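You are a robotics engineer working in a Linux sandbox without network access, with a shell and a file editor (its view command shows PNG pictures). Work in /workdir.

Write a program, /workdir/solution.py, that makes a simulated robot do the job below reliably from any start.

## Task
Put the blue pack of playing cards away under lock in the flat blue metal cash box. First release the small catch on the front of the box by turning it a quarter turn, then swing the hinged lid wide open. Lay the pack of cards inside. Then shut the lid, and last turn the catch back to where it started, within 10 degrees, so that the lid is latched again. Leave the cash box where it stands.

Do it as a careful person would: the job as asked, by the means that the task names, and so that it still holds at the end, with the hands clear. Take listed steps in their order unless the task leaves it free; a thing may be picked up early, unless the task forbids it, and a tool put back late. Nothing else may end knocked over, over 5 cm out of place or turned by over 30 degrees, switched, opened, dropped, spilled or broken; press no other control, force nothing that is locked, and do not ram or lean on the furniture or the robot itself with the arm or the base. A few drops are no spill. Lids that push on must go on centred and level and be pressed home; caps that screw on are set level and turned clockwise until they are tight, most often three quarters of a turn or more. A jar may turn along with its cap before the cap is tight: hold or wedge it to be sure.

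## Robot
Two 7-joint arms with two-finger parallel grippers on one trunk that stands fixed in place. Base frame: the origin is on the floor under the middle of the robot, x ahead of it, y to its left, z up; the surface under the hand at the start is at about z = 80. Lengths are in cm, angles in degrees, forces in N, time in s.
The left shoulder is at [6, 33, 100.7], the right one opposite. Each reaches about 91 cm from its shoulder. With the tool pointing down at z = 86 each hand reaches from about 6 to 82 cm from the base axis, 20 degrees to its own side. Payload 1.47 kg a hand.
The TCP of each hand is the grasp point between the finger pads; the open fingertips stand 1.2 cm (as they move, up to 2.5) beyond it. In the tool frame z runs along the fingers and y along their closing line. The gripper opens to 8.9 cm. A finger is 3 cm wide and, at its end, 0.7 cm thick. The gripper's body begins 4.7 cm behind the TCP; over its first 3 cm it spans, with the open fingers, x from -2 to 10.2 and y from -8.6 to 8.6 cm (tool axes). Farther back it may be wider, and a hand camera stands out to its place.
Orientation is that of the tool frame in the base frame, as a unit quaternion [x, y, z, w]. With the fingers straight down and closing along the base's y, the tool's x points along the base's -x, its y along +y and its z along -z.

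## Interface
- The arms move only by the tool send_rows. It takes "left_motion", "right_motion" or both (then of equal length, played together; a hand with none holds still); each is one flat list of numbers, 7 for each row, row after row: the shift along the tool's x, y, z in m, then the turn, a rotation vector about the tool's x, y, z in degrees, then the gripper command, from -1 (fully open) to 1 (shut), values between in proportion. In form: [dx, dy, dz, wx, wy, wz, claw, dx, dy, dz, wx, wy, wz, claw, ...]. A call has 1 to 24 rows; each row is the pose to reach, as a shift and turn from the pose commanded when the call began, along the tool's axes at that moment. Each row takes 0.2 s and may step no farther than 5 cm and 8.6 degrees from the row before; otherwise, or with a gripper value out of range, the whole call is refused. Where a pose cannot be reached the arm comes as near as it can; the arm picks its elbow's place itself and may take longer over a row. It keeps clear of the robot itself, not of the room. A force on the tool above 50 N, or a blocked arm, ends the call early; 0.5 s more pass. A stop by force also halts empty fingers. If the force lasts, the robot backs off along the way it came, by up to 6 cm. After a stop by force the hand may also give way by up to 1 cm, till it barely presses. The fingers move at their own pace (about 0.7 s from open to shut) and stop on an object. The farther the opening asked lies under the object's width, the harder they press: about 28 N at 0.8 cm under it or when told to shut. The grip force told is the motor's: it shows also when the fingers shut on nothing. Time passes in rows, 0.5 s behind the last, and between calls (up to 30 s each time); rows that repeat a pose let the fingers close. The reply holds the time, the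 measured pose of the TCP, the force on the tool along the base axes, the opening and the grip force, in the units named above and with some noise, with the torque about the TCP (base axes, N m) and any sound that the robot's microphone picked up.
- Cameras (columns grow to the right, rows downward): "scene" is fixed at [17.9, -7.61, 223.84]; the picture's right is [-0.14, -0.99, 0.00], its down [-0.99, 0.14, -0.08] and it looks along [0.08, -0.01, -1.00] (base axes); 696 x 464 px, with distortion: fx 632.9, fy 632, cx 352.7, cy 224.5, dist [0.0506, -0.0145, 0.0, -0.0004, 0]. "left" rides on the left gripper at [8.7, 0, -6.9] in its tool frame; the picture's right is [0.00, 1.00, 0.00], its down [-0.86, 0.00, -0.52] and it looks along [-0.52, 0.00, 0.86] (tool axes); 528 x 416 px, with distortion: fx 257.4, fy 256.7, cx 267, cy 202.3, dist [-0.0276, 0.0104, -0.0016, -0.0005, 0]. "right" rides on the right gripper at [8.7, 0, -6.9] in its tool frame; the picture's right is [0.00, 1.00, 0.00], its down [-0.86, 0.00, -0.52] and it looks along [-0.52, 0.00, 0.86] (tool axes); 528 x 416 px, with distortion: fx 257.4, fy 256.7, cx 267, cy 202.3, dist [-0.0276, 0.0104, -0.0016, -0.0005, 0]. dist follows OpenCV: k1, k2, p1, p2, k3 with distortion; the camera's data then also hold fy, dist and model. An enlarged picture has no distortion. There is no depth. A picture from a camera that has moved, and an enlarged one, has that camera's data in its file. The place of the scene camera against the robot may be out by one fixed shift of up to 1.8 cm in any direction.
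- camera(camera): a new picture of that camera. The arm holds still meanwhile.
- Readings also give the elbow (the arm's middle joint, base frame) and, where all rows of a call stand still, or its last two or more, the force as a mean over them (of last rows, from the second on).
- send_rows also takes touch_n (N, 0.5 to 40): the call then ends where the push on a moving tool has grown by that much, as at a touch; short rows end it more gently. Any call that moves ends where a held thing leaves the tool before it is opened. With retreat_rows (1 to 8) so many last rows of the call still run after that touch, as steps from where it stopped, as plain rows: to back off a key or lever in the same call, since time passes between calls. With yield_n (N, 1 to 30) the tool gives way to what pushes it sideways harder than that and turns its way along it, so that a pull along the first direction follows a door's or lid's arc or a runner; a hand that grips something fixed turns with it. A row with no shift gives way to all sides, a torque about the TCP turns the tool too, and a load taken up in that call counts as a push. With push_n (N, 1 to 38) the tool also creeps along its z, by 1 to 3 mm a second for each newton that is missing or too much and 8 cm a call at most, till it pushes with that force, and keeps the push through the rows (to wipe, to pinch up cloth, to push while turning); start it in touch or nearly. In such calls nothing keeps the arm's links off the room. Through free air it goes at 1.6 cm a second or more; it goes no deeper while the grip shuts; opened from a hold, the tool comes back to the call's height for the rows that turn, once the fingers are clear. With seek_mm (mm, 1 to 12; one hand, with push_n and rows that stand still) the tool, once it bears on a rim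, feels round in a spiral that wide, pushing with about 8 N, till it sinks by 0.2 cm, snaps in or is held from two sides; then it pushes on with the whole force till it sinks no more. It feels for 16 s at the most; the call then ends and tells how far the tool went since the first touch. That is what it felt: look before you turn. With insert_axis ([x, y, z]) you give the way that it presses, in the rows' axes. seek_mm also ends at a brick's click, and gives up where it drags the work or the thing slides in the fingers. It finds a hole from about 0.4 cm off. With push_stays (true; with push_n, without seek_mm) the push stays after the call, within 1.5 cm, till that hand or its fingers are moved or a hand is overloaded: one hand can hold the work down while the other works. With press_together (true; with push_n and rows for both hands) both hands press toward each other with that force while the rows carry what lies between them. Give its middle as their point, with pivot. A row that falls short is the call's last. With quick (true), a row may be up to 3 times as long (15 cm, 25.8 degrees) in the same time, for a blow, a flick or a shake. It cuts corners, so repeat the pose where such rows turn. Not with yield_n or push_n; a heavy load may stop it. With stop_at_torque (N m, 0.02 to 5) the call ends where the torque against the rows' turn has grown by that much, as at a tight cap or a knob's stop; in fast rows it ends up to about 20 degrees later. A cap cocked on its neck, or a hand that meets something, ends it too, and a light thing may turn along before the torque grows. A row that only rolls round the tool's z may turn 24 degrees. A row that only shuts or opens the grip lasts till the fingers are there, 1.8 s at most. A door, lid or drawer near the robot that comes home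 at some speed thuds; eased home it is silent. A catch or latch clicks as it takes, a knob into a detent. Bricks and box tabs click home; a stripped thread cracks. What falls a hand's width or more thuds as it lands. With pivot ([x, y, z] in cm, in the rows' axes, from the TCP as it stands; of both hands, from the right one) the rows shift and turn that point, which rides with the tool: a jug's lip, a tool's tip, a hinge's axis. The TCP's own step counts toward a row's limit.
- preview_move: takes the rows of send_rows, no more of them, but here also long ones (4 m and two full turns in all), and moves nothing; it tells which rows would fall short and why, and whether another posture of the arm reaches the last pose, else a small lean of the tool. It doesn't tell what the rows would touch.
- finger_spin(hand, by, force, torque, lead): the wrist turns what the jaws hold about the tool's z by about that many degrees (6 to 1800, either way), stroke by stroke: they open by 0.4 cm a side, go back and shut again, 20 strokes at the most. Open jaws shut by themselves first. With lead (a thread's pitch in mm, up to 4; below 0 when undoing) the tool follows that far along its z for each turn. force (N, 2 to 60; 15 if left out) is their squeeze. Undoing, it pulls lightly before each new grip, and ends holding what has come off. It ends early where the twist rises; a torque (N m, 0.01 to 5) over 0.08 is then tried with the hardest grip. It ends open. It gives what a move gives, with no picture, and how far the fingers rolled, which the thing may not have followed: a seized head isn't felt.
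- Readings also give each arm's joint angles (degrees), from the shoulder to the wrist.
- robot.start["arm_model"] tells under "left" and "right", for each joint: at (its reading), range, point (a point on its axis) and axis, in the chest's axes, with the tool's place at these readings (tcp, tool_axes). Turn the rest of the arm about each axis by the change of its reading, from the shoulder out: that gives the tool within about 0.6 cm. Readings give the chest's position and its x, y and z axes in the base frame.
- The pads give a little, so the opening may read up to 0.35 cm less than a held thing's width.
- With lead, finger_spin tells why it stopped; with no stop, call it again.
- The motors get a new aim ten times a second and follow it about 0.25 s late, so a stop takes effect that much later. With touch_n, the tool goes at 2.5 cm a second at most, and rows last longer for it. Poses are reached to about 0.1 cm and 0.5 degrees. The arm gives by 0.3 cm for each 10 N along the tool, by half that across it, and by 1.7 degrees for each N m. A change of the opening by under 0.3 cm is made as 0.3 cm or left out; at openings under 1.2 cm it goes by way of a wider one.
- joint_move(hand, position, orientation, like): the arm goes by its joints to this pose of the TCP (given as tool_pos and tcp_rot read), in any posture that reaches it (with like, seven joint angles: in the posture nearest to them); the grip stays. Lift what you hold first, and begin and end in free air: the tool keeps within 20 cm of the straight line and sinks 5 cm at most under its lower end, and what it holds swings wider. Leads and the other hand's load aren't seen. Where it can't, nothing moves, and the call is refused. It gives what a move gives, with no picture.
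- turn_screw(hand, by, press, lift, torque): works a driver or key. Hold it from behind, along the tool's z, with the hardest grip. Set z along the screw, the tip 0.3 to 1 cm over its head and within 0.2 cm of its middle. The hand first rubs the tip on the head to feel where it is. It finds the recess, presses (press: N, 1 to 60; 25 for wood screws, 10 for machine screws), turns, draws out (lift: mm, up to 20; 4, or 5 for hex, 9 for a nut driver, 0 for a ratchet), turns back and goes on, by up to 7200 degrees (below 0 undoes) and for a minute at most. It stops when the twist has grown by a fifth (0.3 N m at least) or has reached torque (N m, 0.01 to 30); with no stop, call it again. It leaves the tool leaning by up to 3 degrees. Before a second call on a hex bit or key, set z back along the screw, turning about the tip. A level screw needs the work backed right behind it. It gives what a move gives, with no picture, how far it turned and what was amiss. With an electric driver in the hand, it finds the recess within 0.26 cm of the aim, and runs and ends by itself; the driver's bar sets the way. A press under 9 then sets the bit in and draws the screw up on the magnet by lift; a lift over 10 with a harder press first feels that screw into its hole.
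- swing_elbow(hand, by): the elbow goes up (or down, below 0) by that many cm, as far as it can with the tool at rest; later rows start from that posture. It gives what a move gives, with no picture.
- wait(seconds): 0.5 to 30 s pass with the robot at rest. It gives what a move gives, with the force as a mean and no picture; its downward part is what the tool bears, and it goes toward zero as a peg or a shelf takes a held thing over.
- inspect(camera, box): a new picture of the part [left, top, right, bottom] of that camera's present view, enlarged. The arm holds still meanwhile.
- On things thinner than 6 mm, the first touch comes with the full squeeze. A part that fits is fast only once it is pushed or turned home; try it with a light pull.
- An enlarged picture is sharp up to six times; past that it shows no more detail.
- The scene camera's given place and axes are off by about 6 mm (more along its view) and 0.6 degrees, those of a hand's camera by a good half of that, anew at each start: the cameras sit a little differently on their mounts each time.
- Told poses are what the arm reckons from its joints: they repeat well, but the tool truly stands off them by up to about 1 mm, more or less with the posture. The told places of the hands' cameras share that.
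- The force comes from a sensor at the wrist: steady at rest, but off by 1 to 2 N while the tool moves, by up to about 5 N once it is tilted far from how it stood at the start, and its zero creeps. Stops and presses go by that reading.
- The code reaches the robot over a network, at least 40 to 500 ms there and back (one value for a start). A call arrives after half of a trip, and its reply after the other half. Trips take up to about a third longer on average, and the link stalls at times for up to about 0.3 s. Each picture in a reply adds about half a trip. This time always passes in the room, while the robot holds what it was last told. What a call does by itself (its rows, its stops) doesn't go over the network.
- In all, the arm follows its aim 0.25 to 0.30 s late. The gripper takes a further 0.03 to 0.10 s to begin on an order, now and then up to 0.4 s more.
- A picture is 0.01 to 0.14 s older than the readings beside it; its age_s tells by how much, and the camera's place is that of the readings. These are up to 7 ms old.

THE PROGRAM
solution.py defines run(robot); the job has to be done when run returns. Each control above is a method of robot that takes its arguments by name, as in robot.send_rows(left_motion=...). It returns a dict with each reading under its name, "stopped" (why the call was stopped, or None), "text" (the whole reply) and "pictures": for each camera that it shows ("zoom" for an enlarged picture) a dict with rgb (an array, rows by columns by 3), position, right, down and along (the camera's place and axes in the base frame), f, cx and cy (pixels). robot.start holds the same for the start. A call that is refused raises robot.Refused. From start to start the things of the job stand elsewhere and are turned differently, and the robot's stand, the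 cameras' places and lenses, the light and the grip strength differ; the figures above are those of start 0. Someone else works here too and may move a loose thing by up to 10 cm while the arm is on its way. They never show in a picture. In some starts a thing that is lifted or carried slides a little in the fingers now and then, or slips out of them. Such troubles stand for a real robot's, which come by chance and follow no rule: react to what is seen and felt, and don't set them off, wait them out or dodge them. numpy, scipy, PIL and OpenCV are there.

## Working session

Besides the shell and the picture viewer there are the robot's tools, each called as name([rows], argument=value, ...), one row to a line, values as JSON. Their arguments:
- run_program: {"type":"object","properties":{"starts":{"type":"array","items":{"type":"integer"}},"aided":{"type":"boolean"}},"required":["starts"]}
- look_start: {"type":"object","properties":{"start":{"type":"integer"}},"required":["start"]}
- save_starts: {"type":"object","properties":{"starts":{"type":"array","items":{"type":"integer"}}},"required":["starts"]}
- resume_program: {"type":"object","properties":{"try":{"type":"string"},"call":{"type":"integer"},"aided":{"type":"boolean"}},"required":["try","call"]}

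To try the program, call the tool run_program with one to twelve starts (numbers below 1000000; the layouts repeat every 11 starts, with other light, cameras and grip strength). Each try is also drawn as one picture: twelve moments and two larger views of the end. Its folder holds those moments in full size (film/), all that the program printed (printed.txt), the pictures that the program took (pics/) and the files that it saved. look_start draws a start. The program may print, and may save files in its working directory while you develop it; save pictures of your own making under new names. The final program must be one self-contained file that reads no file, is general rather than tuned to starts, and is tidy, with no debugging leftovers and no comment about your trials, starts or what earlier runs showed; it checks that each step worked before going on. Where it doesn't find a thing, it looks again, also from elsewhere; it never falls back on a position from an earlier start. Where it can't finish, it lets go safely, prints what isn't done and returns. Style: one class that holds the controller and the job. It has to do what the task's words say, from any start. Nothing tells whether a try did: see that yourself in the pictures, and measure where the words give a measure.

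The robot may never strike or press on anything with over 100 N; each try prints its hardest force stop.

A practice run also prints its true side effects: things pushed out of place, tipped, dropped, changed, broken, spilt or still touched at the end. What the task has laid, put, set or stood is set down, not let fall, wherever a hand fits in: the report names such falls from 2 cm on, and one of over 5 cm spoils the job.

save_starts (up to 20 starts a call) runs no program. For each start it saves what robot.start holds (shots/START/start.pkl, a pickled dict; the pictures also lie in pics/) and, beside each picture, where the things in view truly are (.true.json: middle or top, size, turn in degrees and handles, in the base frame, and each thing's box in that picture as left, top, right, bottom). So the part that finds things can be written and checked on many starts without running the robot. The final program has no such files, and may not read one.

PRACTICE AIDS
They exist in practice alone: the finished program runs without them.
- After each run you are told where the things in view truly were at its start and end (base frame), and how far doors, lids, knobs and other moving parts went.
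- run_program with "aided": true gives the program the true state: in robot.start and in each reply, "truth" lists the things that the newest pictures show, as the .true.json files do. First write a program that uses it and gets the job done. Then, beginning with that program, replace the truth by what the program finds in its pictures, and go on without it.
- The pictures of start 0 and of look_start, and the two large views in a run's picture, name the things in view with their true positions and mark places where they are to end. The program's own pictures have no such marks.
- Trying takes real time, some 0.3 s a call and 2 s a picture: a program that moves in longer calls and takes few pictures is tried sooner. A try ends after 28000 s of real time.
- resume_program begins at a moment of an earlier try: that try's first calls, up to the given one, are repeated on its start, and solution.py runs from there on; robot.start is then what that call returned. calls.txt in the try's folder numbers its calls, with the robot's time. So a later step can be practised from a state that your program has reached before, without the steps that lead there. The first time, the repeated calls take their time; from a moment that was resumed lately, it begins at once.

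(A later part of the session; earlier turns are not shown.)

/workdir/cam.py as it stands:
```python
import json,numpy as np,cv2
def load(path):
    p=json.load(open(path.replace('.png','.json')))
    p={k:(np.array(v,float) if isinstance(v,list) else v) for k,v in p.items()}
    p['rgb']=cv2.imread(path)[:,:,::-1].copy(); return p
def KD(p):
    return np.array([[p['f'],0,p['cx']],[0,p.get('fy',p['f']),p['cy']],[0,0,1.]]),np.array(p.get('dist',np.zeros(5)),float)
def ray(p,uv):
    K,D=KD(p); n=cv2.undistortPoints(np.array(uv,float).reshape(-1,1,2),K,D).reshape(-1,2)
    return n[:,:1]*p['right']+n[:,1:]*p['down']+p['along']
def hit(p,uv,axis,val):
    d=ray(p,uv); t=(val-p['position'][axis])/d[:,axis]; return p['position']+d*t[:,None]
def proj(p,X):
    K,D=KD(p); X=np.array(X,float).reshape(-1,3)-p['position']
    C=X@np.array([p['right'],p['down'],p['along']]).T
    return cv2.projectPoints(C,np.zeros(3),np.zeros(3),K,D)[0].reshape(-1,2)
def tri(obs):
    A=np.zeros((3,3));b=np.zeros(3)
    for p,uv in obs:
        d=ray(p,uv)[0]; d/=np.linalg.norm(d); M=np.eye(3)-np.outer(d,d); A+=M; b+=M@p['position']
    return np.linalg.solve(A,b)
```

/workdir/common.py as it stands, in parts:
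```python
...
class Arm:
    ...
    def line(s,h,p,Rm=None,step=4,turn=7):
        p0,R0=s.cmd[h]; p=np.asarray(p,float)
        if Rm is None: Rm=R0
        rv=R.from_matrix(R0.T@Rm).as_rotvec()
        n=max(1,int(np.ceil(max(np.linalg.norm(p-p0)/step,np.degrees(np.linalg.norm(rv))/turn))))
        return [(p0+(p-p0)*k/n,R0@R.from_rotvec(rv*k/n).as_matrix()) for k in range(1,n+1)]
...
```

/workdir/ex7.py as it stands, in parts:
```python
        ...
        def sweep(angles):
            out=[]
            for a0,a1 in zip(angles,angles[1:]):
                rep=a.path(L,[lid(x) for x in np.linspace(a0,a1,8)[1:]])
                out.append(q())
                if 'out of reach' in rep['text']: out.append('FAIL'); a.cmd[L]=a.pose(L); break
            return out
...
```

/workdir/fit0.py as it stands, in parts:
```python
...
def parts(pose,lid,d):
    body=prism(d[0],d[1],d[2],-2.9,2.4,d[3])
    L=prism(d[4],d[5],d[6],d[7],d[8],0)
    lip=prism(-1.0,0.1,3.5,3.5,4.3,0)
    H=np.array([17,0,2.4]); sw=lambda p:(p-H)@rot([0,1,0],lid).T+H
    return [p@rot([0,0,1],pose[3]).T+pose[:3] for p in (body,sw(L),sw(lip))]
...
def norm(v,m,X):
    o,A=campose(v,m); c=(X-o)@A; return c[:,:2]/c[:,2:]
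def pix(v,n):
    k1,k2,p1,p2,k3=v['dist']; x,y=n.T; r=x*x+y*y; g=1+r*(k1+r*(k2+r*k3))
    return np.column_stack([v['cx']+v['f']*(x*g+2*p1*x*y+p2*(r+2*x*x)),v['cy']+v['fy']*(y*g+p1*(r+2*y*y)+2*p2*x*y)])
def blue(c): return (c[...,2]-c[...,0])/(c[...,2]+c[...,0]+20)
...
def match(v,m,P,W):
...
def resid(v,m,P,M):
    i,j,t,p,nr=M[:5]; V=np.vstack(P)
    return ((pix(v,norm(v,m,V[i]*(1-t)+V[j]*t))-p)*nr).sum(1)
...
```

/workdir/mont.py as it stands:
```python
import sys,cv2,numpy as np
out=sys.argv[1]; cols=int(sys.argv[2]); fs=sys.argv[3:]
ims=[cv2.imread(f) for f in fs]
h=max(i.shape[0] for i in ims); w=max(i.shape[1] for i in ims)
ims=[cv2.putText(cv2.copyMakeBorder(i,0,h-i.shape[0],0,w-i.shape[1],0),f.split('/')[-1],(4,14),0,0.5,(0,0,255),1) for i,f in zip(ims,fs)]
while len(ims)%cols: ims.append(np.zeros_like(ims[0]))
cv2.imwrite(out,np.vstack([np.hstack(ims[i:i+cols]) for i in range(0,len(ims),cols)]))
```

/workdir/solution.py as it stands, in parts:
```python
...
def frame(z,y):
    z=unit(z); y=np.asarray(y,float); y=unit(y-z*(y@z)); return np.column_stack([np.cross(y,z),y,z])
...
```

```bash
cd /workdir && head -1 runs/012_start0/log.txt && cat > fit2.py <<'E'
from fit0 import *
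TR={0:(31.6,6.9,0),1:(36.6,7.9,0),4:(37.3,0,2),6:(41.6,-6.2,0),9:(31.6,-2.9,0)}
data=[]
for s in TR:
    fs=sorted(glob.glob(f'runs/012_start{s}/pics/*.png')); fs=[f for f in fs if 'scene' not in f][:14]
    if s in(0,1,6): fs+=[f for f in sorted(glob.glob(f'runs/010_start{s}/pics/*.png')) if 'scene' not in f][5:8]
    data.append([dict(load(f),hand=0 if 'left' in f else 1) for f in fs])
d0=[0.1,16.7,12.3,0.4,0,16.7,12.5,2.4,5.1]; n=len(TR); K=18
x=np.concatenate([np.r_[TR[s][:2],82.9,TR[s][2],np.zeros(14)] for s in TR]+[d0]); x0=x.copy()
FS=float(sys.argv[1])
sig=np.concatenate([np.r_[1,1,0.02,1,[.25,.25,.5,.25,.25,.25,FS]*2]]*n+[[.5]*4,[0.001],[.5]*4])
def each(x):
    for k,vs in enumerate(data):
        y=x[K*k:K*k+K]; P=parts(y[:4],0,x[K*n:])
        for v in vs:
            m=y[4+7*v['hand']:][:7]; yield dict(v,f=v['f']*(1+m[6]/100),fy=v['fy']*(1+m[6]/100)),m[:6],P
for W in(8,6,4,3,2,2,2):
    Ms=[match(v,m,P,W) for v,m,P in each(x)]
    f=lambda x:np.concatenate([resid(v,m,P,M) for (v,m,P),M in zip(each(x),Ms)])
    r=f(x); J=np.column_stack([(f(x+np.eye(len(x))[k]*1e-3)-r)/1e-3 for k in range(len(x))]); dx=0*x
    for it in range(8):
        e=r+J@dx; w=1/(1+(e/max(W/4,0.4))**2)/2**2
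        dx=-np.linalg.solve(J.T@(J*w[:,None])+np.diag(1/sig**2),J.T@(w*r)+(x-x0)/sig**2)
    x=x+dx
for k in range(n): print(x[K*k:][:4]-x0[K*k:][:4],x[K*k+4:][:14])
print('dims',x[K*n:],np.median(np.abs(r)))
print([(round(float(np.median(np.abs(resid(v,m,P,M)))),2),round(float(np.median(resid(v,m,P,M))),2)) for (v,m,P),M in zip(each(x),Ms)])
E
time python3 fit2.py 0.001; python3 fit2.py 1; python3 mont.py tmp/m1.png 2 $(ls runs/012_start0/pics/*left.png | tail -4)
```

```text
[31.6  6.9 82.9] [[-175.0, 175.0], [-116.0, 118.0], [-175.0, 175.0], [-3.0, 181.0], [-175.0, 175.0], [-95.0, 178.0], [-175.0, 175.0]]
[-0.01  0.03  0.01  0.04] [ 0.05  0.04  1.27 -0.24 -0.27 -0.42 -0.   -0.07 -0.27  0.64  0.09  0.17 -0.01  0.  ]
[ 0.02  0.03 -0.    0.24] [ 0.14  0.04  0.    0.04 -0.31 -0.21 -0.   -0.1  -0.23  0.39 -0.02  0.06 -0.11 -0.  ]
[-0.   -0.02 -0.    0.01] [ 0.34  0.01 -0.12  0.11 -0.07 -0.03 -0.   -0.14 -0.27 -0.11 -0.18 -0.16 -0.1  -0.  ]
[ 0.04  0.03 -0.    0.04] [ 0.28 -0.07  0.22  0.21  0.25  0.09 -0.    0.01  0.09  0.76 -0.11  0.05  0.39  0.  ]
[ 0.03  0.02  0.01 -0.04] [ 0.06 -0.05 -0.04 -0.1  -0.07 -0.18  0.    0.06 -0.24 -0.02 -0.16  0.01  0.17  0.  ]
dims [ 0.18 16.68 12.19 -0.02  0.   16.74 12.46  2.51  5.21] 0.2115533798933068
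[(0.13, 0.05), (0.17, -0.13), (0.22, -0.19), (0.46, 0.1), (1.41, -0.11), (0.21, -0.0), (0.15, 0.06), (0.56, 0.39), (0.59, 0.55), (0.08, -0.05), (0.31, 0.2), (0.21, -0.02), (0.08, -0.03), (0.34, -0.0), (0.31, 0.24), (0.87, -0.37), (0.23, -0.19), (0.3, 0.28), (0.06, 0.04), (0.12, 0.01), (0.16, -0.08), (0.14, -0.01), (0.23, 0.05), (0.16, 0.06), (0.21, 0.17), (0.54, -0.4), (0.1, 0.0), (0.29, 0.27), (0.32, 0.1), (0.21, -0.15), (0.15, 0.09), (0.14, 0.01), (0.16, 0.09), (0.22, 0.22), (0.26, 0.09), (0.14, -0.1), (0.23, -0.02), (0.2, 0.02), (0.14, 0.1), (0.22, 0.21), (0.17, -0.04), (0.47, 0.47), (0.23, 0.21), (0.09, -0.02), (0.23, 0.03), (0.13, 0.05), (0.15, -0.06), (0.09, 0.07), (0.18, -0.03), (0.26, -0.23), (0.42, 0.02), (0.14, -0.05), (0.34, -0.08), (0.22, -0.17), (0.14, 0.06), (0.29, -0.07), (0.5, 0.34), (0.21, 0.02), (0.14, -0.02), (0.15, -0.08), (0.13, 0.07), (0.19, -0.04), (0.09, -0.03), (0.1, 0.08), (0.17, 0.04), (0.16, 0.06), (0.21, -0.13), (0.21, -0.18), (0.19, 0.18), (0.08, 0.06), (0.12, 0.01)]
[-0.02  0.03  0.01  0.05] [ 0.05  0.04  1.29 -0.25 -0.25 -0.42 -0.14 -0.07 -0.26  0.64  0.1   0.18 -0.04  0.  ]
[ 0.02  0.03 -0.    0.24] [ 0.1   0.04  0.11  0.01 -0.25 -0.2  -0.55 -0.09 -0.23  0.4  -0.01  0.04 -0.11 -0.12]
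[-0.01 -0.02 -0.    0.02] [ 0.34  0.02 -0.1   0.12 -0.06 -0.03 -0.15 -0.13 -0.27 -0.04 -0.17 -0.18 -0.11 -0.35]
[0.04 0.03 0.01 0.07] [ 0.26 -0.13  0.27  0.11  0.29  0.09 -0.29 -0.    0.09  0.69 -0.12  0.07  0.37  0.2 ]
[ 0.03  0.02  0.01 -0.04] [ 0.06 -0.05 -0.07 -0.1  -0.07 -0.18  0.08  0.05 -0.23 -0.07 -0.16  0.02  0.18  0.19]
dims [ 0.19 16.68 12.22 -0.01  0.   16.75 12.47  2.51  5.21] 0.18911170959471763
[(0.16, 0.02), (0.14, -0.1), (0.23, -0.17), (0.45, 0.09), (1.49, -0.1), (0.19, -0.05), (0.18, -0.0), (0.51, 0.39), (0.57, 0.52), (0.1, -0.05), (0.28, 0.16), (0.19, -0.04), (0.09, -0.04), (0.37, 0.12), (0.3, 0.2), (0.97, -0.29), (0.2, -0.16), (0.13, 0.06), (0.07, 0.04), (0.09, 0.05), (0.14, -0.06), (0.12, 0.0), (0.28, 0.07), (0.13, 0.05), (0.22, 0.1), (0.64, -0.48), (0.11, -0.0), (0.26, 0.25), (0.52, 0.22), (0.22, -0.16), (0.14, 0.08), (0.13, -0.0), (0.16, 0.11), (0.24, 0.24), (0.29, 0.07), (0.13, -0.1), (0.22, -0.03), (0.2, 0.03), (0.15, 0.12), (0.27, 0.24), (0.16, -0.05), (0.3, 0.3), (0.24, 0.2), (0.1, -0.03), (0.23, -0.03), (0.13, 0.04), (0.2, -0.09), (0.1, 0.06), (0.14, -0.0), (0.23, -0.2), (0.3, -0.08), (0.13, -0.09), (0.2, -0.0), (0.23, -0.19), (0.16, 0.01), (0.38, 0.17), (0.82, 0.62), (0.24, 0.02), (0.16, -0.02), (0.11, -0.04), (0.13, 0.05), (0.17, -0.02), (0.09, -0.07), (0.08, 0.05), (0.17, 0.07), (0.12, 0.08), (0.19, -0.12), (0.21, -0.18), (0.13, 0.1), (0.08, 0.03), (0.13, 0.04)]
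real	0m6.374s
user	0m7.381s
sys	0m0.116s
```

View /workdir/tmp/m1.png

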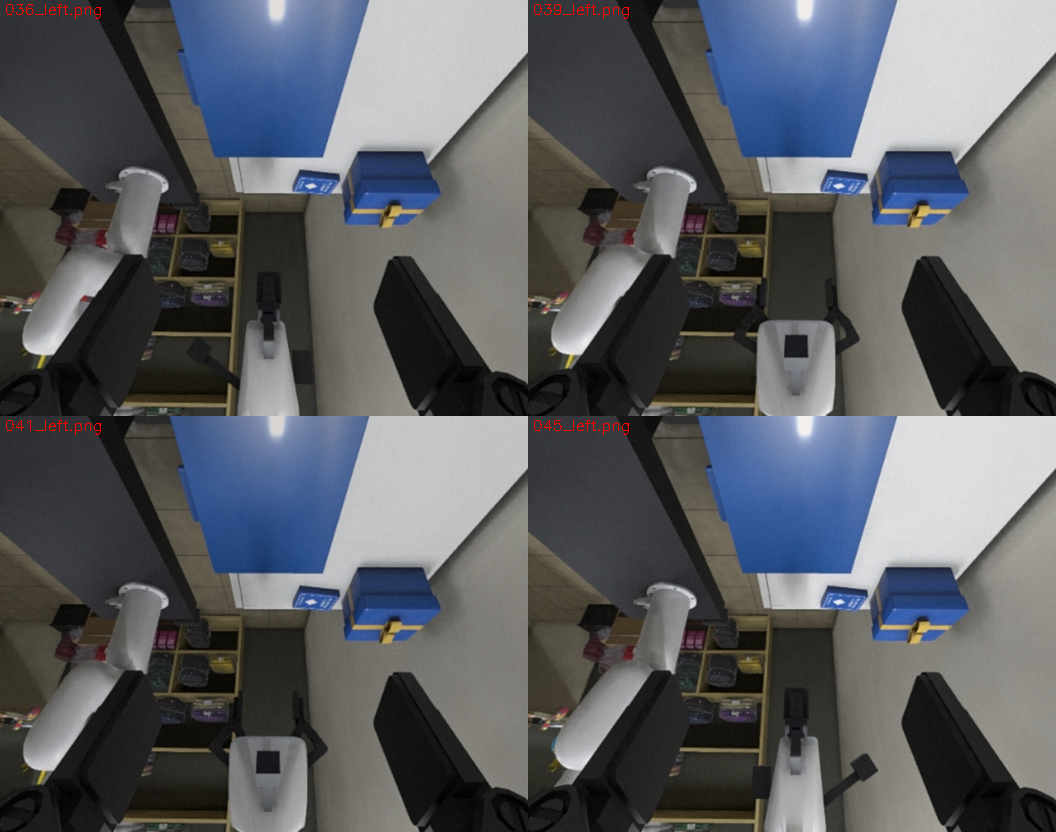

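```bash
cd /workdir
grep view runs/012_start0/log.txt | cut -c1-140; python3 - <<'E'
from fit0 import *
out=[]
m=np.array([0.05,0.04,1.27,-0.24,-0.27,-0.42])
for f in('036','039','041','045'):
    v=load(f'runs/012_start0/pics/{f}_left.png'); g=np.mgrid[22:-4:-0.05,-13:13:0.05]
    X=np.stack([40+g[1],-14+0*g[0],106+g[0]],-1).reshape(-1,3)
    uv=pix(v,norm(v,m,X)).reshape(g.shape[1:]+(2,)).astype(np.float32)
    im=(255*(cv2.remap(v['rgb'],uv[...,0],uv[...,1],cv2.INTER_CUBIC)[:,:,::-1]/255)**0.6).astype(np.uint8).copy()
    for k in range(-12,13,2): cv2.line(im,(int((k+13)*20),0),(int((k+13)*20),520),(0,255,0) if k else (0,0,255),1)
    for k in range(-2,22,2): cv2.line(im,(0,int((22-k)*20)),(520,int((22-k)*20)),(0,255,0) if k else (0,0,255),1)
    out.append(im)
cv2.imwrite('tmp/m1.png',np.hstack(out[:3]))
E
```

```text
view 0 90 r [39.02, 6.83, 105.22] F [0.1, -0.1, 0.0] gap 8.89 q [55, 7, -5, 93, 0, 78, -130]
view 60 90 r [39.51, 6.01, 105.28] F [-0.6, 0.5, 0.3] gap 8.89 q [-16, 21, 78, 94, -22, 82, -175]
view -60 90 r [39.63, 7.81, 105.12] F [-0.1, 0.1, 0.2] gap 8.89 q [4, 15, 53, 90, -12, 80, -60]
view 0 60 r [29.0, 6.82, 103.53] F [0.1, 0.1, -0.1] gap 8.89 q [11, -22, 53, 125, -11, 55, -109]
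view 40 65 r [29.27, -2.13, 108.47] F [0.0, 0.1, -0.4] gap 8.89 q [39, -38, 13, 139, 4, 53, -170]
view 0 105 r [42.55, 6.96, 112.81] F [-0.5, 0.6, 0.2] gap 8.89 q [34, 30, 15, 48, 3, 111, -130]
view 0 90 l [39.07, 6.94, 105.03] F [0.1, -0.2, 0.4] gap 8.89 q [77, -13, -34, 114, -8, 76, -134]
view 60 90 l [39.6, 6.0, 105.12] F [-0.1, -0.2, 0.2] gap 8.89 q [72, -10, -30, 112, -5, 76, -76]
view -60 90 l [39.6, 7.8, 105.05] F [0.2, -0.3, 0.3] gap 8.89 q [119, -36, -63, 113, -32, 86, -175]
view 0 60 l [29.01, 6.9, 103.47] F [0.1, -0.7, 0.4] gap 8.89 q [92, -41, -21, 144, -45, 72, -91]
view -40 65 l [29.29, 15.97, 108.43] F [0.4, -0.6, 0.0] gap 8.89 q [95, -75, -28, 146, -43, 85, -141]
view 0 105 l [42.53, 6.87, 112.82] F [-0.1, -0.2, 0.1] gap 8.89 q [148, -24, -97, 79, -12, 106, -130]
```

View /workdir/tmp/m1.png

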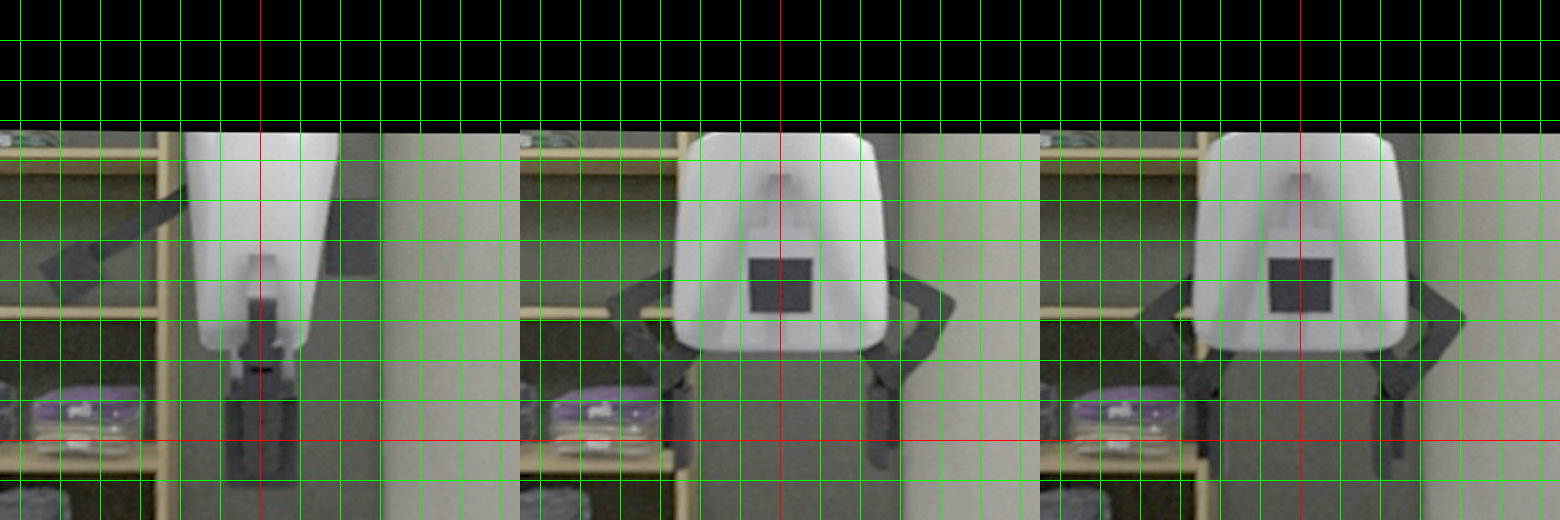

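```bash
cd /workdir
cat ex7.py; cat runs/011_start6/log.txt | grep -v '^ ' | cut -c1-150 | tail -30; python3 - <<'E'
import json
for s in range(11):
    T={}
    for d in (s,s+11):
      if d<20:
        for c in('scene','left','right'):
            for t in json.load(open(f'/workdir/shots/{d}/pics/000_{c}.true.json'))['things']: T[t['name']]=t
    print(s,{k[:9]:v['centre'] for k,v in T.items() if 'cash' not in k})
E
```

```text
def run(robot):
    a=Arm(robot); L='left'; D=frame([0,0,-1],[0,1,0]); S=np.array([6,33,100.7]); V=np.array([0,1,0.])
    a.note=lambda rep,h,tag='':a.__dict__.update(last={**a.last,**rep})
    a.move('right',[40,-30,112],D); a.grip(L,1.3)
    def jm(p,Rm,like):
        rep=robot.joint_move(hand=L,position=[float(v) for v in p],orientation=[float(v) for v in R.from_matrix(Rm).as_quat()],like=like); a.note(rep,L); a.cmd[L]=a.pose(L)
    q=lambda:[int(v) for v in a.last['left_joint angles']]
    first=True
    for fx,yc in((31.6,6.9),(36.6,7.9),(31.6,-2.9),(36.6,1)):
        c=np.array([fx,yc,82.9]); piv=c+[17,0,2.4]
        def lidpose(an,psi,back=0):
            Rl=rot([0,0,1],-psi)@frame([1,0,0],[0,0,-1]); gl=c+[-0.2-back,1.8,3.9]-Rl@[-1.5,0,2.5]
            return piv+rot(V,an)@(gl-piv),rot(V,an)@Rl
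        for psi in range(12,66,2):
            p,Rl=lidpose(105,psi,3); d=p-24.7*Rl[:,2]-S; al=d@Rl[:,2]
            if np.hypot(al,np.linalg.norm(d-al*Rl[:,2])-7.6)<60: break
        lid=lambda an,back=0:lidpose(an,np.interp(an,[50,105],[12,psi]),back)
        def sweep(angles):
            out=[]
            for a0,a1 in zip(angles,angles[1:]):
                rep=a.path(L,[lid(x) for x in np.linspace(a0,a1,8)[1:]])
                out.append(q())
                if 'out of reach' in rep['text']: out.append('FAIL'); a.cmd[L]=a.pose(L); break
            return out
        for j1 in(30,60):
            try:
                jm(c+[-6,0,12],rot([0,1,0],-42)@D,[j1,-25,45-j1*0.6,150,-50,50,-70]); q0=q()
                a.move(L,*lid(2.4,4)); a.move(L,*lid(2.4))
                if first:
                    rep=robot.preview_move(left_motion=a.rows(L,[lid(x) for x in(20,40,60,80,105,80,60,40,20,0)],[0]*10)); log(rep); first=False
                log(fx,yc,j1,'stage',q0,'\n   up',q(),*sweep([2.4,28,54,80,105]))
                if j1==60:
                    a.move(L,*lid(105,3)); jm(*lid(105,3),[20,25,0,70,30,85,-70]); a.move(L,*lid(105))
                log('   down',q(),*sweep([105,80,54,28,0]))
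                a.move(L,a.cmd[L][0]+[-3,0,8])
            except robot.Refused as e: log('refused',e); a.cmd[L]=a.pose(L)
{'stopped': None, 'text': 'every row is in reach', 'every row is in reach': '', 'pictures': {}}
31.6 6.9 30 stage [47, -41, 26, 163, -31, 44, -88] 
31.6 6.9 60 stage [71, -37, 4, 161, -48, 54, -76] 
36.6 7.9 30 stage [44, -37, 17, 162, -42, 39, -89] 
36.6 7.9 60 stage [59, -35, 3, 161, -52, 45, -82] 
31.6 -2.9 30 stage [42, -18, 35, 144, -41, 48, -75] 
31.6 -2.9 60 stage [62, -15, 16, 143, -48, 53, -70] 
36.6 1 30 stage [39, -22, 27, 150, -44, 41, -81] 
36.6 1 60 stage [57, -20, 10, 148, -52, 46, -76] 
0 {'pack of c': [50.7, -23.7, 80.9], 'box lid': [64.0, -20.0, 89.7], 'ball of j': [47.0, 42.0, 83.7]}
1 {'pack of c': [63.9, -1.9, 80.9], 'ball of j': [52.0, 42.0, 83.7]}
2 {'pack of c': [55.0, -23.2, 80.9]}
3 {'pack of c': [55.6, -29.6, 80.9], 'ball of j': [52.0, 37.0, 83.7]}
4 {'pack of c': [63.6, -3.2, 80.9], 'box lid': [69.0, -20.0, 89.7]}
5 {'pack of c': [60.1, -21.2, 80.9]}
6 {'pack of c': [49.9, -27.5, 80.9]}
7 {'pack of c': [52.7, -18.0, 80.9]}
8 {'pack of c': [49.8, -13.8, 80.9], 'box lid': [69.0, -15.0, 89.7]}
9 {'pack of c': [46.0, -22.1, 80.9], 'box lid': [64.0, -25.0, 89.7]}
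10 {'pack of c': [45.7, -23.2, 80.9]}
```

```bash
cd /workdir && cat > pk0.py <<'E'
from fit0 import *
import time
def pattern(a,b):
    white=(np.abs(np.maximum(np.abs(a)-2.85,np.abs(b)-4.2))<0.08)*1.0
    white=np.maximum(white,np.abs(a)/1.2+np.abs(b+0.9)/1.55<1)
    for mid,half,wide,ink in((2.1,0.35,1.7,0.5),(3.2,0.35,2.2,0.5),(-3.2,0.22,1.6,0.35)):
        white=np.maximum(white,ink*((np.abs(b-mid)<half)&(np.abs(a)<wide)))
    return white
def templ(yaw,cell):
    n=int(6/cell); g=np.mgrid[-n*4-1.5:n*4+2,-n*4-1.5:n*4+2]*cell/4
    c,s=np.cos(np.radians(yaw)),np.sin(np.radians(yaw)); a=c*g[0]+s*g[1]; b=-s*g[0]+c*g[1]
    sz=(2*n+1,)*2
    t=cv2.resize(cv2.GaussianBlur(pattern(a,b).astype(np.float32),(0,0),0.13/cell*4),sz,interpolation=cv2.INTER_AREA)
    m=cv2.resize(((np.abs(a)<3.15)&(np.abs(b)<4.45)).astype(np.float32),sz,interpolation=cv2.INTER_AREA)>0.9
    return t,m.astype(np.float32)
cell=0.25; TS=[(y,)+templ(y,cell) for y in range(0,360,6)]
def search(v,z,lo=(25,-50),hi=(85,40)):
    g=np.mgrid[lo[0]:hi[0]:cell,lo[1]:hi[1]:cell]; X=np.stack([g[0],g[1],0*g[0]+z],-1).reshape(-1,3)
    uv=pix(v,np.clip(norm(v,np.zeros(6),X),-1.6,1.6)).reshape(g.shape[1:]+(2,)).astype(np.float32)
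    top=cv2.remap(v['rgb'],uv[...,0],uv[...,1],cv2.INTER_LINEAR).astype(np.float32)
    F=-blue(top); best=np.full(F.shape,-1.,np.float32); by=np.zeros(F.shape)
    for y,t,m in TS:
        n=m.sum(); t0=(t-(t*m).sum()/n)*m; t0/=np.linalg.norm(t0)
        mean=cv2.filter2D(F,-1,m/n); var=cv2.filter2D(F*F,-1,m/n)-mean**2
        sc=cv2.filter2D(F,-1,t0)/np.sqrt(n*(np.maximum(var,0)+0.03**2))*(mean<-0.1)
        by[sc>best]=y; best=np.maximum(best,sc)
    out=[]
    for k in range(2):
        i,j=np.unravel_index(best.argmax(),best.shape); out.append((g[0][i,j],g[1][i,j],by[i,j],best[i,j])); best[max(i-16,0):i+16,max(j-16,0):j+16]=0
    return np.array(out)
if __name__=='__main__':
  for s in range(20):
    T={t['name']:t for c in('scene','left','right') for t in json.load(open(f'shots/{s}/pics/000_{c}.true.json'))['things']}['pack of cards']
    t0=time.time(); r=[search(load(f'shots/{s}/pics/000_{c}.png'),81.9) for c in('right','left')]
    print(s,T['centre'][:2],T['yaw']%360,r[0][0],round(r[0][1][3],2),r[1][0],round(r[1][1][3],2),round(time.time()-t0,1))
E
python3 pk0.py
```

```text
0 [50.7, -23.7] 261.0 [ 51.   -24.   258.     0.88] 0.4 [ 49.75 -24.   258.     0.87] 0.4 1.9
1 [63.9, -1.9] 264.0 [ 64.25  -1.75 264.     0.86] 0.33 [ 63.5   -1.5  264.     0.82] 0.43 1.9
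2 [55.0, -23.2] 33.0 [ 55.   -23.5   30.     0.84] 0.41 [ 55.   -23.25  30.     0.83] 0.42 1.7
3 [55.6, -29.6] 353.0 [ 55.5  -30.   354.     0.85] 0.38 [ 55.5  -30.5  354.     0.86] 0.43 1.8
4 [63.6, -3.2] 134.0 [ 63.75  -2.75 132.     0.81] 0.34 [ 63.75  -3.25 132.     0.79] 0.41 1.9
5 [60.1, -21.2] 141.0 [ 59.75 -21.   144.     0.85] 0.41 [ 59.5  -21.25 138.     0.85] 0.42 1.9
6 [49.9, -27.5] 223.0 [ 49.75 -27.5  222.     0.87] 0.38 [ 50.   -28.25 222.     0.88] 0.42 1.9
7 [52.7, -18.0] 3.0 [ 52.25 -18.     6.     0.79] 0.36 [ 52.5  -18.5    0.     0.84] 0.42 1.9
8 [49.8, -13.8] 164.0 [ 50.25 -13.5  162.     0.85] 0.29 [ 49.5  -13.75 162.     0.83] 0.41 1.9
9 [46.0, -22.1] 199.0 [ 46.   -22.   198.     0.87] 0.34 [ 45.75 -21.75 198.     0.86] 0.4 1.9
10 [45.7, -23.2] 316.0 [ 46.   -23.   318.     0.84] 0.25 [ 45.75 -23.75 318.     0.83] 0.4 1.9
11 [50.7, -23.7] 261.0 [ 51.   -24.25 264.     0.81] 0.37 [ 50.75 -24.5  258.     0.84] 0.44 1.9
12 [63.9, -1.9] 264.0 [ 63.75  -1.5  264.     0.86] 0.43 [61.   -1.   72.    0.53] 0.42 1.9
13 [55.0, -23.2] 33.0 [ 55.25 -23.75  30.     0.84] 0.38 [ 55.   -22.25  30.     0.81] 0.42 1.9
14 [55.6, -29.6] 353.0 [ 55.25 -29.5  354.     0.81] 0.25 [ 55.75 -29.5  354.     0.83] 0.43 1.9
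15 [63.6, -3.2] 134.0 [ 63.25  -3.5  132.     0.8 ] 0.42 [ 63.75  -3.   132.     0.83] 0.42 1.9
16 [60.1, -21.2] 141.0 [ 59.75 -20.75 144.     0.83] 0.4 [ 60.75 -21.5  144.     0.89] 0.42 1.9
17 [49.9, -27.5] 223.0 [ 49.5  -27.75 222.     0.87] 0.38 [ 50.25 -28.   222.     0.89] 0.43 1.9
18 [52.7, -18.0] 3.0 [ 52.5  -18.25   6.     0.82] 0.41 [ 53.25 -18.25   6.     0.82] 0.41 1.9
19 [49.8, -13.8] 164.0 [ 50.   -14.   162.     0.87] 0.41 [ 50.5  -13.5  162.     0.85] 0.42 1.9
```

```bash
cd /workdir && cat > sol.py <<'E'
"""Locks a pack of playing cards away in a cash box.

Lengths are in cm, angles in degrees; poses are 4 x 4 matrices in the base frame.
The box frame lies where the catch's axis meets the lid's front plane, with x into
the box, y to the left and z up.  The pack frame lies in the middle of its printed
face, with y along its length.
"""
import itertools

import cv2
import numpy as np
from scipy import ndimage
from scipy.spatial.transform import Rotation

LEFT, RIGHT = "left", "right"
SIDE = {LEFT: 1, RIGHT: -1}
TRIES = 3

# The robot.
FULL_GAP = 8.9
CAMERA_PLACE = np.array([8.7, 0, -6.9])
GAZE = np.array([-0.375, 0, 0.927])  # a line of sight that passes clear of the fingers
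MOUNT_SPREAD = [0.25, 0.25, 0.7, 0.25, 0.25, 0.25]
LEFT_SHOULDER = np.array([6, 33, 100.7])
FRONT_POSTURE = [68, -20, 0, 145, -50, 50, -70]
LID_POSTURES = ([42, 25, -30, 75, 40, 90, -75], [20, 25, 0, 70, 30, 85, -70],
                [70, 25, -60, 75, 50, 100, -75])

# The cash box: blocks as x, y and z ranges in the box frame.
TABLE_HEIGHT = 80.0
BODY = np.array([(0.18, 16.68), (-12.2, 12.2), (-2.9, 2.4)])
LID = np.array([(0.0, 16.75), (-12.47, 12.47), (2.5, 5.2)])
LIP = np.array([(-1.0, 0.1), (-3.5, 3.5), (3.5, 4.3)])
HINGE = np.array([17.0, 0, 2.4])
BOX_MIDDLE = 8.6
WING_THICKNESS = 0.6
LID_AJAR, LID_OPEN = 2.4, 105.0
CATCH_SHUT, CATCH_OPEN = 0.0, 90.0

# The pack, in its own frame.
PACK = np.array([(-3.3, 3.3), (-4.6, 4.6), (-1.9, 0.0)])
PACK_WIDTH, PACK_THICKNESS = 6.6, 1.9
PRINT_MATCH = 0.6

# The map of the table, and the clearances that plans are tested for.
CELL = 0.5
MAP = np.stack(np.mgrid[10:100:CELL, -60:60:CELL], axis=-1)
MARGINS = (0.5, 1.0, 1.5, 2.0, 3.0)


def shift(x=0.0, y=0.0, z=0.0):
    pose = np.eye(4)
    pose[:3, 3] = x, y, z
    return pose


def screw(vector):
    """The pose for a shift (three numbers) and a rotation vector (three more)."""
    pose = shift(*vector[:3])
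    pose[:3, :3] = Rotation.from_rotvec(vector[3:6], degrees=True).as_matrix()
    return pose


def turn(axis, degrees):
    return screw(np.eye(6)[3 + "xyz".index(axis)] * degrees)


def rotation_vector(pose):
    return Rotation.from_matrix(pose[:3, :3]).as_rotvec(degrees=True)


def between(start, end):
    """The pose `end` in the frame of `start`."""
    return np.linalg.inv(start) @ end


def transform(pose, points):
    return np.asarray(points) @ pose[:3, :3].T + pose[:3, 3]


def at_height(plane, z):
    return np.concatenate([plane, np.full(plane.shape[:-1] + (1,), z)], axis=-1)


def corners(block):
    return np.array(list(itertools.product(*block)))


def surface(block, spacing):
    """Points that cover the faces of a block."""
    axes = [np.linspace(low, high, int(np.ceil((high - low) / spacing)) + 1) for low, high in block]
    points = np.stack(np.meshgrid(*axes), axis=-1).reshape(-1, 3)
    return points[np.isclose(points[:, :, None], block).any(axis=(1, 2))]


def blueness(colour):
    return (colour[..., 2] - colour[..., 0]) / (colour[..., 2] + colour[..., 0] + 20)


def pack_print(x, y):
    """How white the pack's face is: a border line, a diamond and three lines of text."""
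    white = (np.abs(np.maximum(np.abs(x) - 2.85, np.abs(y) - 4.2)) < 0.08) * 1.0
    white += np.abs(x) / 1.2 + np.abs(y + 0.9) / 1.55 < 1
    for middle, height, width, ink in ((2.1, 0.7, 3.4, 0.5), (3.2, 0.7, 4.4, 0.5), (-3.2, 0.45, 3.2, 0.35)):
        white += ink * ((np.abs(y - middle) < height / 2) & (np.abs(x) < width / 2))
    return white.astype(np.float32)


def improve(errors, state, guess, spread, weights, tolerance):
    """One robust Gauss-Newton step with a prior; gives the new state and the errors' slopes."""
    base = errors(state)
    slopes = np.column_stack([(errors(state + step) - base) / 0.05 for step in 0.05 * np.eye(len(state))])
    prior, change = 1 / np.square(spread), np.zeros(len(state))
    for _ in range(8):
        trust = weights / (1 + np.square((base + slopes @ change) / tolerance))
        change = -np.linalg.solve(slopes.T @ (slopes * trust[:, None]) + np.diag(prior),
                                  slopes.T @ (trust * base) + prior * (state - guess))
    return state + change, slopes


class CashBoxJob:
    """The arms' controller, the perception and the steps of the job."""

    def __init__(self, robot):
        self.robot = robot
        self.readings = dict(robot.start)
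        self.aim = {hand: self.pose(hand) for hand in SIDE}
        self.opening = dict.fromkeys(SIDE, FULL_GAP)
        self.rest_posture = {hand: list(robot.start[f"{hand}_joint angles"]) for hand in SIDE}
        self.mount = {hand: np.zeros(6) for hand in SIDE}
        self.box = np.array([0, 0, TABLE_HEIGHT - BODY[2, 0], 0, 0])  # x, y, z, yaw, lid angle
        self.wall = np.inf
        self.obstacles = np.zeros(MAP.shape[:2])
        self.todo = ["release the catch", "open the lid and lay the pack inside",
                     "shut the lid", "turn the catch back"]

    # ------------------------------------------------------------------ moving

    def pose(self, hand):
        pose = shift(*self.readings[f"{hand}_tool_pos"])
        pose[:3, :3] = Rotation.from_quat(self.readings[f"{hand}_tcp_rot"]).as_matrix()
        return pose

    def gap(self, hand):
        return self.readings[f"{hand}_finger_gap"]

    def force(self, hand):
        return np.array(self.readings[f"{hand}_wrist_force"])

    @staticmethod
    def heading(hand, pose):
        """The yaw of a downward hand, counted within the range that its wrist can roll."""
        yaw = SIDE[hand] * np.degrees(np.arctan2(-pose[0, 1], pose[1, 1]))
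        return SIDE[hand] * ((yaw + 45) % 360 - 45)

    def line(self, hand, start, end, step=4.0):
        """Poses from start to end, a row apart; a downward hand rolls the way its wrist allows."""
        downward = max(start[2, 2], end[2, 2]) < -0.5
        yaw = self.heading(hand, end) - self.heading(hand, start) if downward else 0
        tilt = rotation_vector(between(start, turn("z", -yaw) @ end))
        travel = end[:3, 3] - start[:3, 3]
        count = int(max(np.linalg.norm(travel) / step, (abs(yaw) + np.linalg.norm(tilt)) / 7)) + 1
        poses = []
        for part in np.arange(1, count + 1) / count:
            pose = turn("z", part * yaw) @ start @ screw([0, 0, 0, *(part * tilt)])
            pose[:3, 3] = start[:3, 3] + part * travel
            poses.append(pose)
        return poses

    def lines(self, hand, stations, step=4.0):
        return [pose for leg in zip(stations, stations[1:]) for pose in self.line(hand, *leg, step)]

    def rows(self, hand, poses):
        claw = 1 - 2 * self.opening[hand] / FULL_GAP
        moves = [between(self.aim[hand], pose) for pose in poses]
        return {f"{hand}_motion": [float(value) for move in moves
                                   for value in (*move[:3, 3] / 100, *rotation_vector(move), claw)]}

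    def follow(self, hand, poses, **guards):
        """Runs the hand through the poses; tells whether it got to the last one."""
        for first in range(0, len(poses), 24):
            part = poses[first:first + 24]
            reply = self.robot.send_rows(**self.rows(hand, part), **guards)
            self.readings.update(reply)
            miss = between(self.pose(hand), part[-1])
            short = "out of reach" in reply["text"] and (
                np.linalg.norm(miss[:3, 3]) > 0.3 or np.linalg.norm(rotation_vector(miss)) > 2)
            if reply["stopped"] or short:
                self.aim[hand] = self.pose(hand)
                return False
            self.aim[hand] = part[-1]
        return True

    def move(self, hand, *stations, step=4.0, **guards):
        """Moves through free air, in straight lines."""
        arrived = self.follow(hand, self.lines(hand, [self.aim[hand], *stations], step), **guards)
        self.aim[hand] = self.pose(hand)
        return arrived

    def in_reach(self, hand, poses):
        picks = np.unique(np.linspace(0, len(poses) - 1, 24).round().astype(int))
        reply = self.robot.preview_move(**self.rows(hand, [poses[index] for index in picks]))
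        return "every row is in reach" in reply["text"]

    def grip(self, hand, opening):
        """Sets the fingers; gives the gap that they come to."""
        self.opening[hand] = opening
        self.follow(hand, [self.aim[hand]] * 2)
        return self.gap(hand)

    def take_posture(self, hand, pose, posture):
        """Goes to the pose by the joints, so that the arm gets there in a known posture."""
        try:
            reply = self.robot.joint_move(
                hand=hand, position=pose[:3, 3].tolist(), like=posture,
                orientation=Rotation.from_matrix(pose[:3, :3]).as_quat().tolist())
        except self.robot.Refused:
            return self.move(hand, pose)
        self.readings.update(reply)
        self.aim[hand] = self.pose(hand)
        return not reply["stopped"]

    def park(self, hand):
        """Takes the hand up and to its own side, from where its camera overlooks the table."""
        rest = shift(36, 28 * SIDE[hand], TABLE_HEIGHT + 36) @ turn("y", 180)
        here = self.aim[hand]
        if np.linalg.norm(between(here, rest)[:3, 3]) < 1:
            return
        self.move(hand, shift(*rest[:3, 3] - here[:3, 3]) @ here)
        self.take_posture(hand, rest, self.rest_posture[hand])
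        self.grip(hand, FULL_GAP)

    # ------------------------------------------------------------------ seeing

    def look(self, hand):
        picture = self.robot.camera(camera=hand)["pictures"][hand]
        told = shift(*picture["position"])
        told[:3, :3] = np.column_stack([picture["right"], picture["down"], picture["along"]])
        return dict(picture, hand=hand, told=told, rgb=np.asarray(picture["rgb"], np.float32))

    def look_at(self, hand, target, heading, pitch, distance):
        """A picture of the target, from as near to the wanted viewpoint as the arm gets."""
        pose = (shift(*target) @ turn("z", heading) @ turn("y", 90 + pitch)
                @ shift(*(-CAMERA_PLACE - distance * GAZE)))
        self.move(hand, pose, pose)
        return self.look(hand)

    def overview(self):
        for hand in SIDE:
            self.park(hand)
        return [self.look(hand) for hand in SIDE]

    def searches(self):
        """Sets of pictures of the table: from the parked hands first, then from elsewhere."""
        yield self.overview()
        for hand in (RIGHT, LEFT):
            for x, y, heading, pitch in ((48, 0, 0, 90), (64, 8, -40, 72), (45, 35, 0, 90), (66, 32, 0, 72)):
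                target = [x, y * SIDE[hand], TABLE_HEIGHT]
                yield [self.look_at(hand, target, heading * SIDE[hand], pitch, 44)]
            self.park(hand)

    def camera(self, view, mount=None):
        """The camera's pose: the told one, corrected for how it sits on its mount."""
        return view["told"] @ screw(self.mount[view["hand"]] if mount is None else mount)

    @staticmethod
    def sight(camera, points):
        """Where points lie in an ideal picture of focal length 1."""
        local = transform(np.linalg.inv(camera), points)
        return local[..., :2] / np.maximum(local[..., 2:], 0.1)

    @staticmethod
    def pixels(view, sights):
        k1, k2, p1, p2, k3 = view.get("dist", np.zeros(5))
        x, y = sights[..., 0], sights[..., 1]
        square = np.minimum(x * x + y * y, 2.0)
        radial = 1 + square * (k1 + square * (k2 + square * k3))
        return np.stack([
            view["cx"] + view["f"] * (x * radial + 2 * p1 * x * y + p2 * (square + 2 * x * x)),
            view["cy"] + view.get("fy", view["f"]) * (y * radial + 2 * p2 * x * y + p1 * (square + 2 * y * y)),
        ], axis=-1)

    @staticmethod
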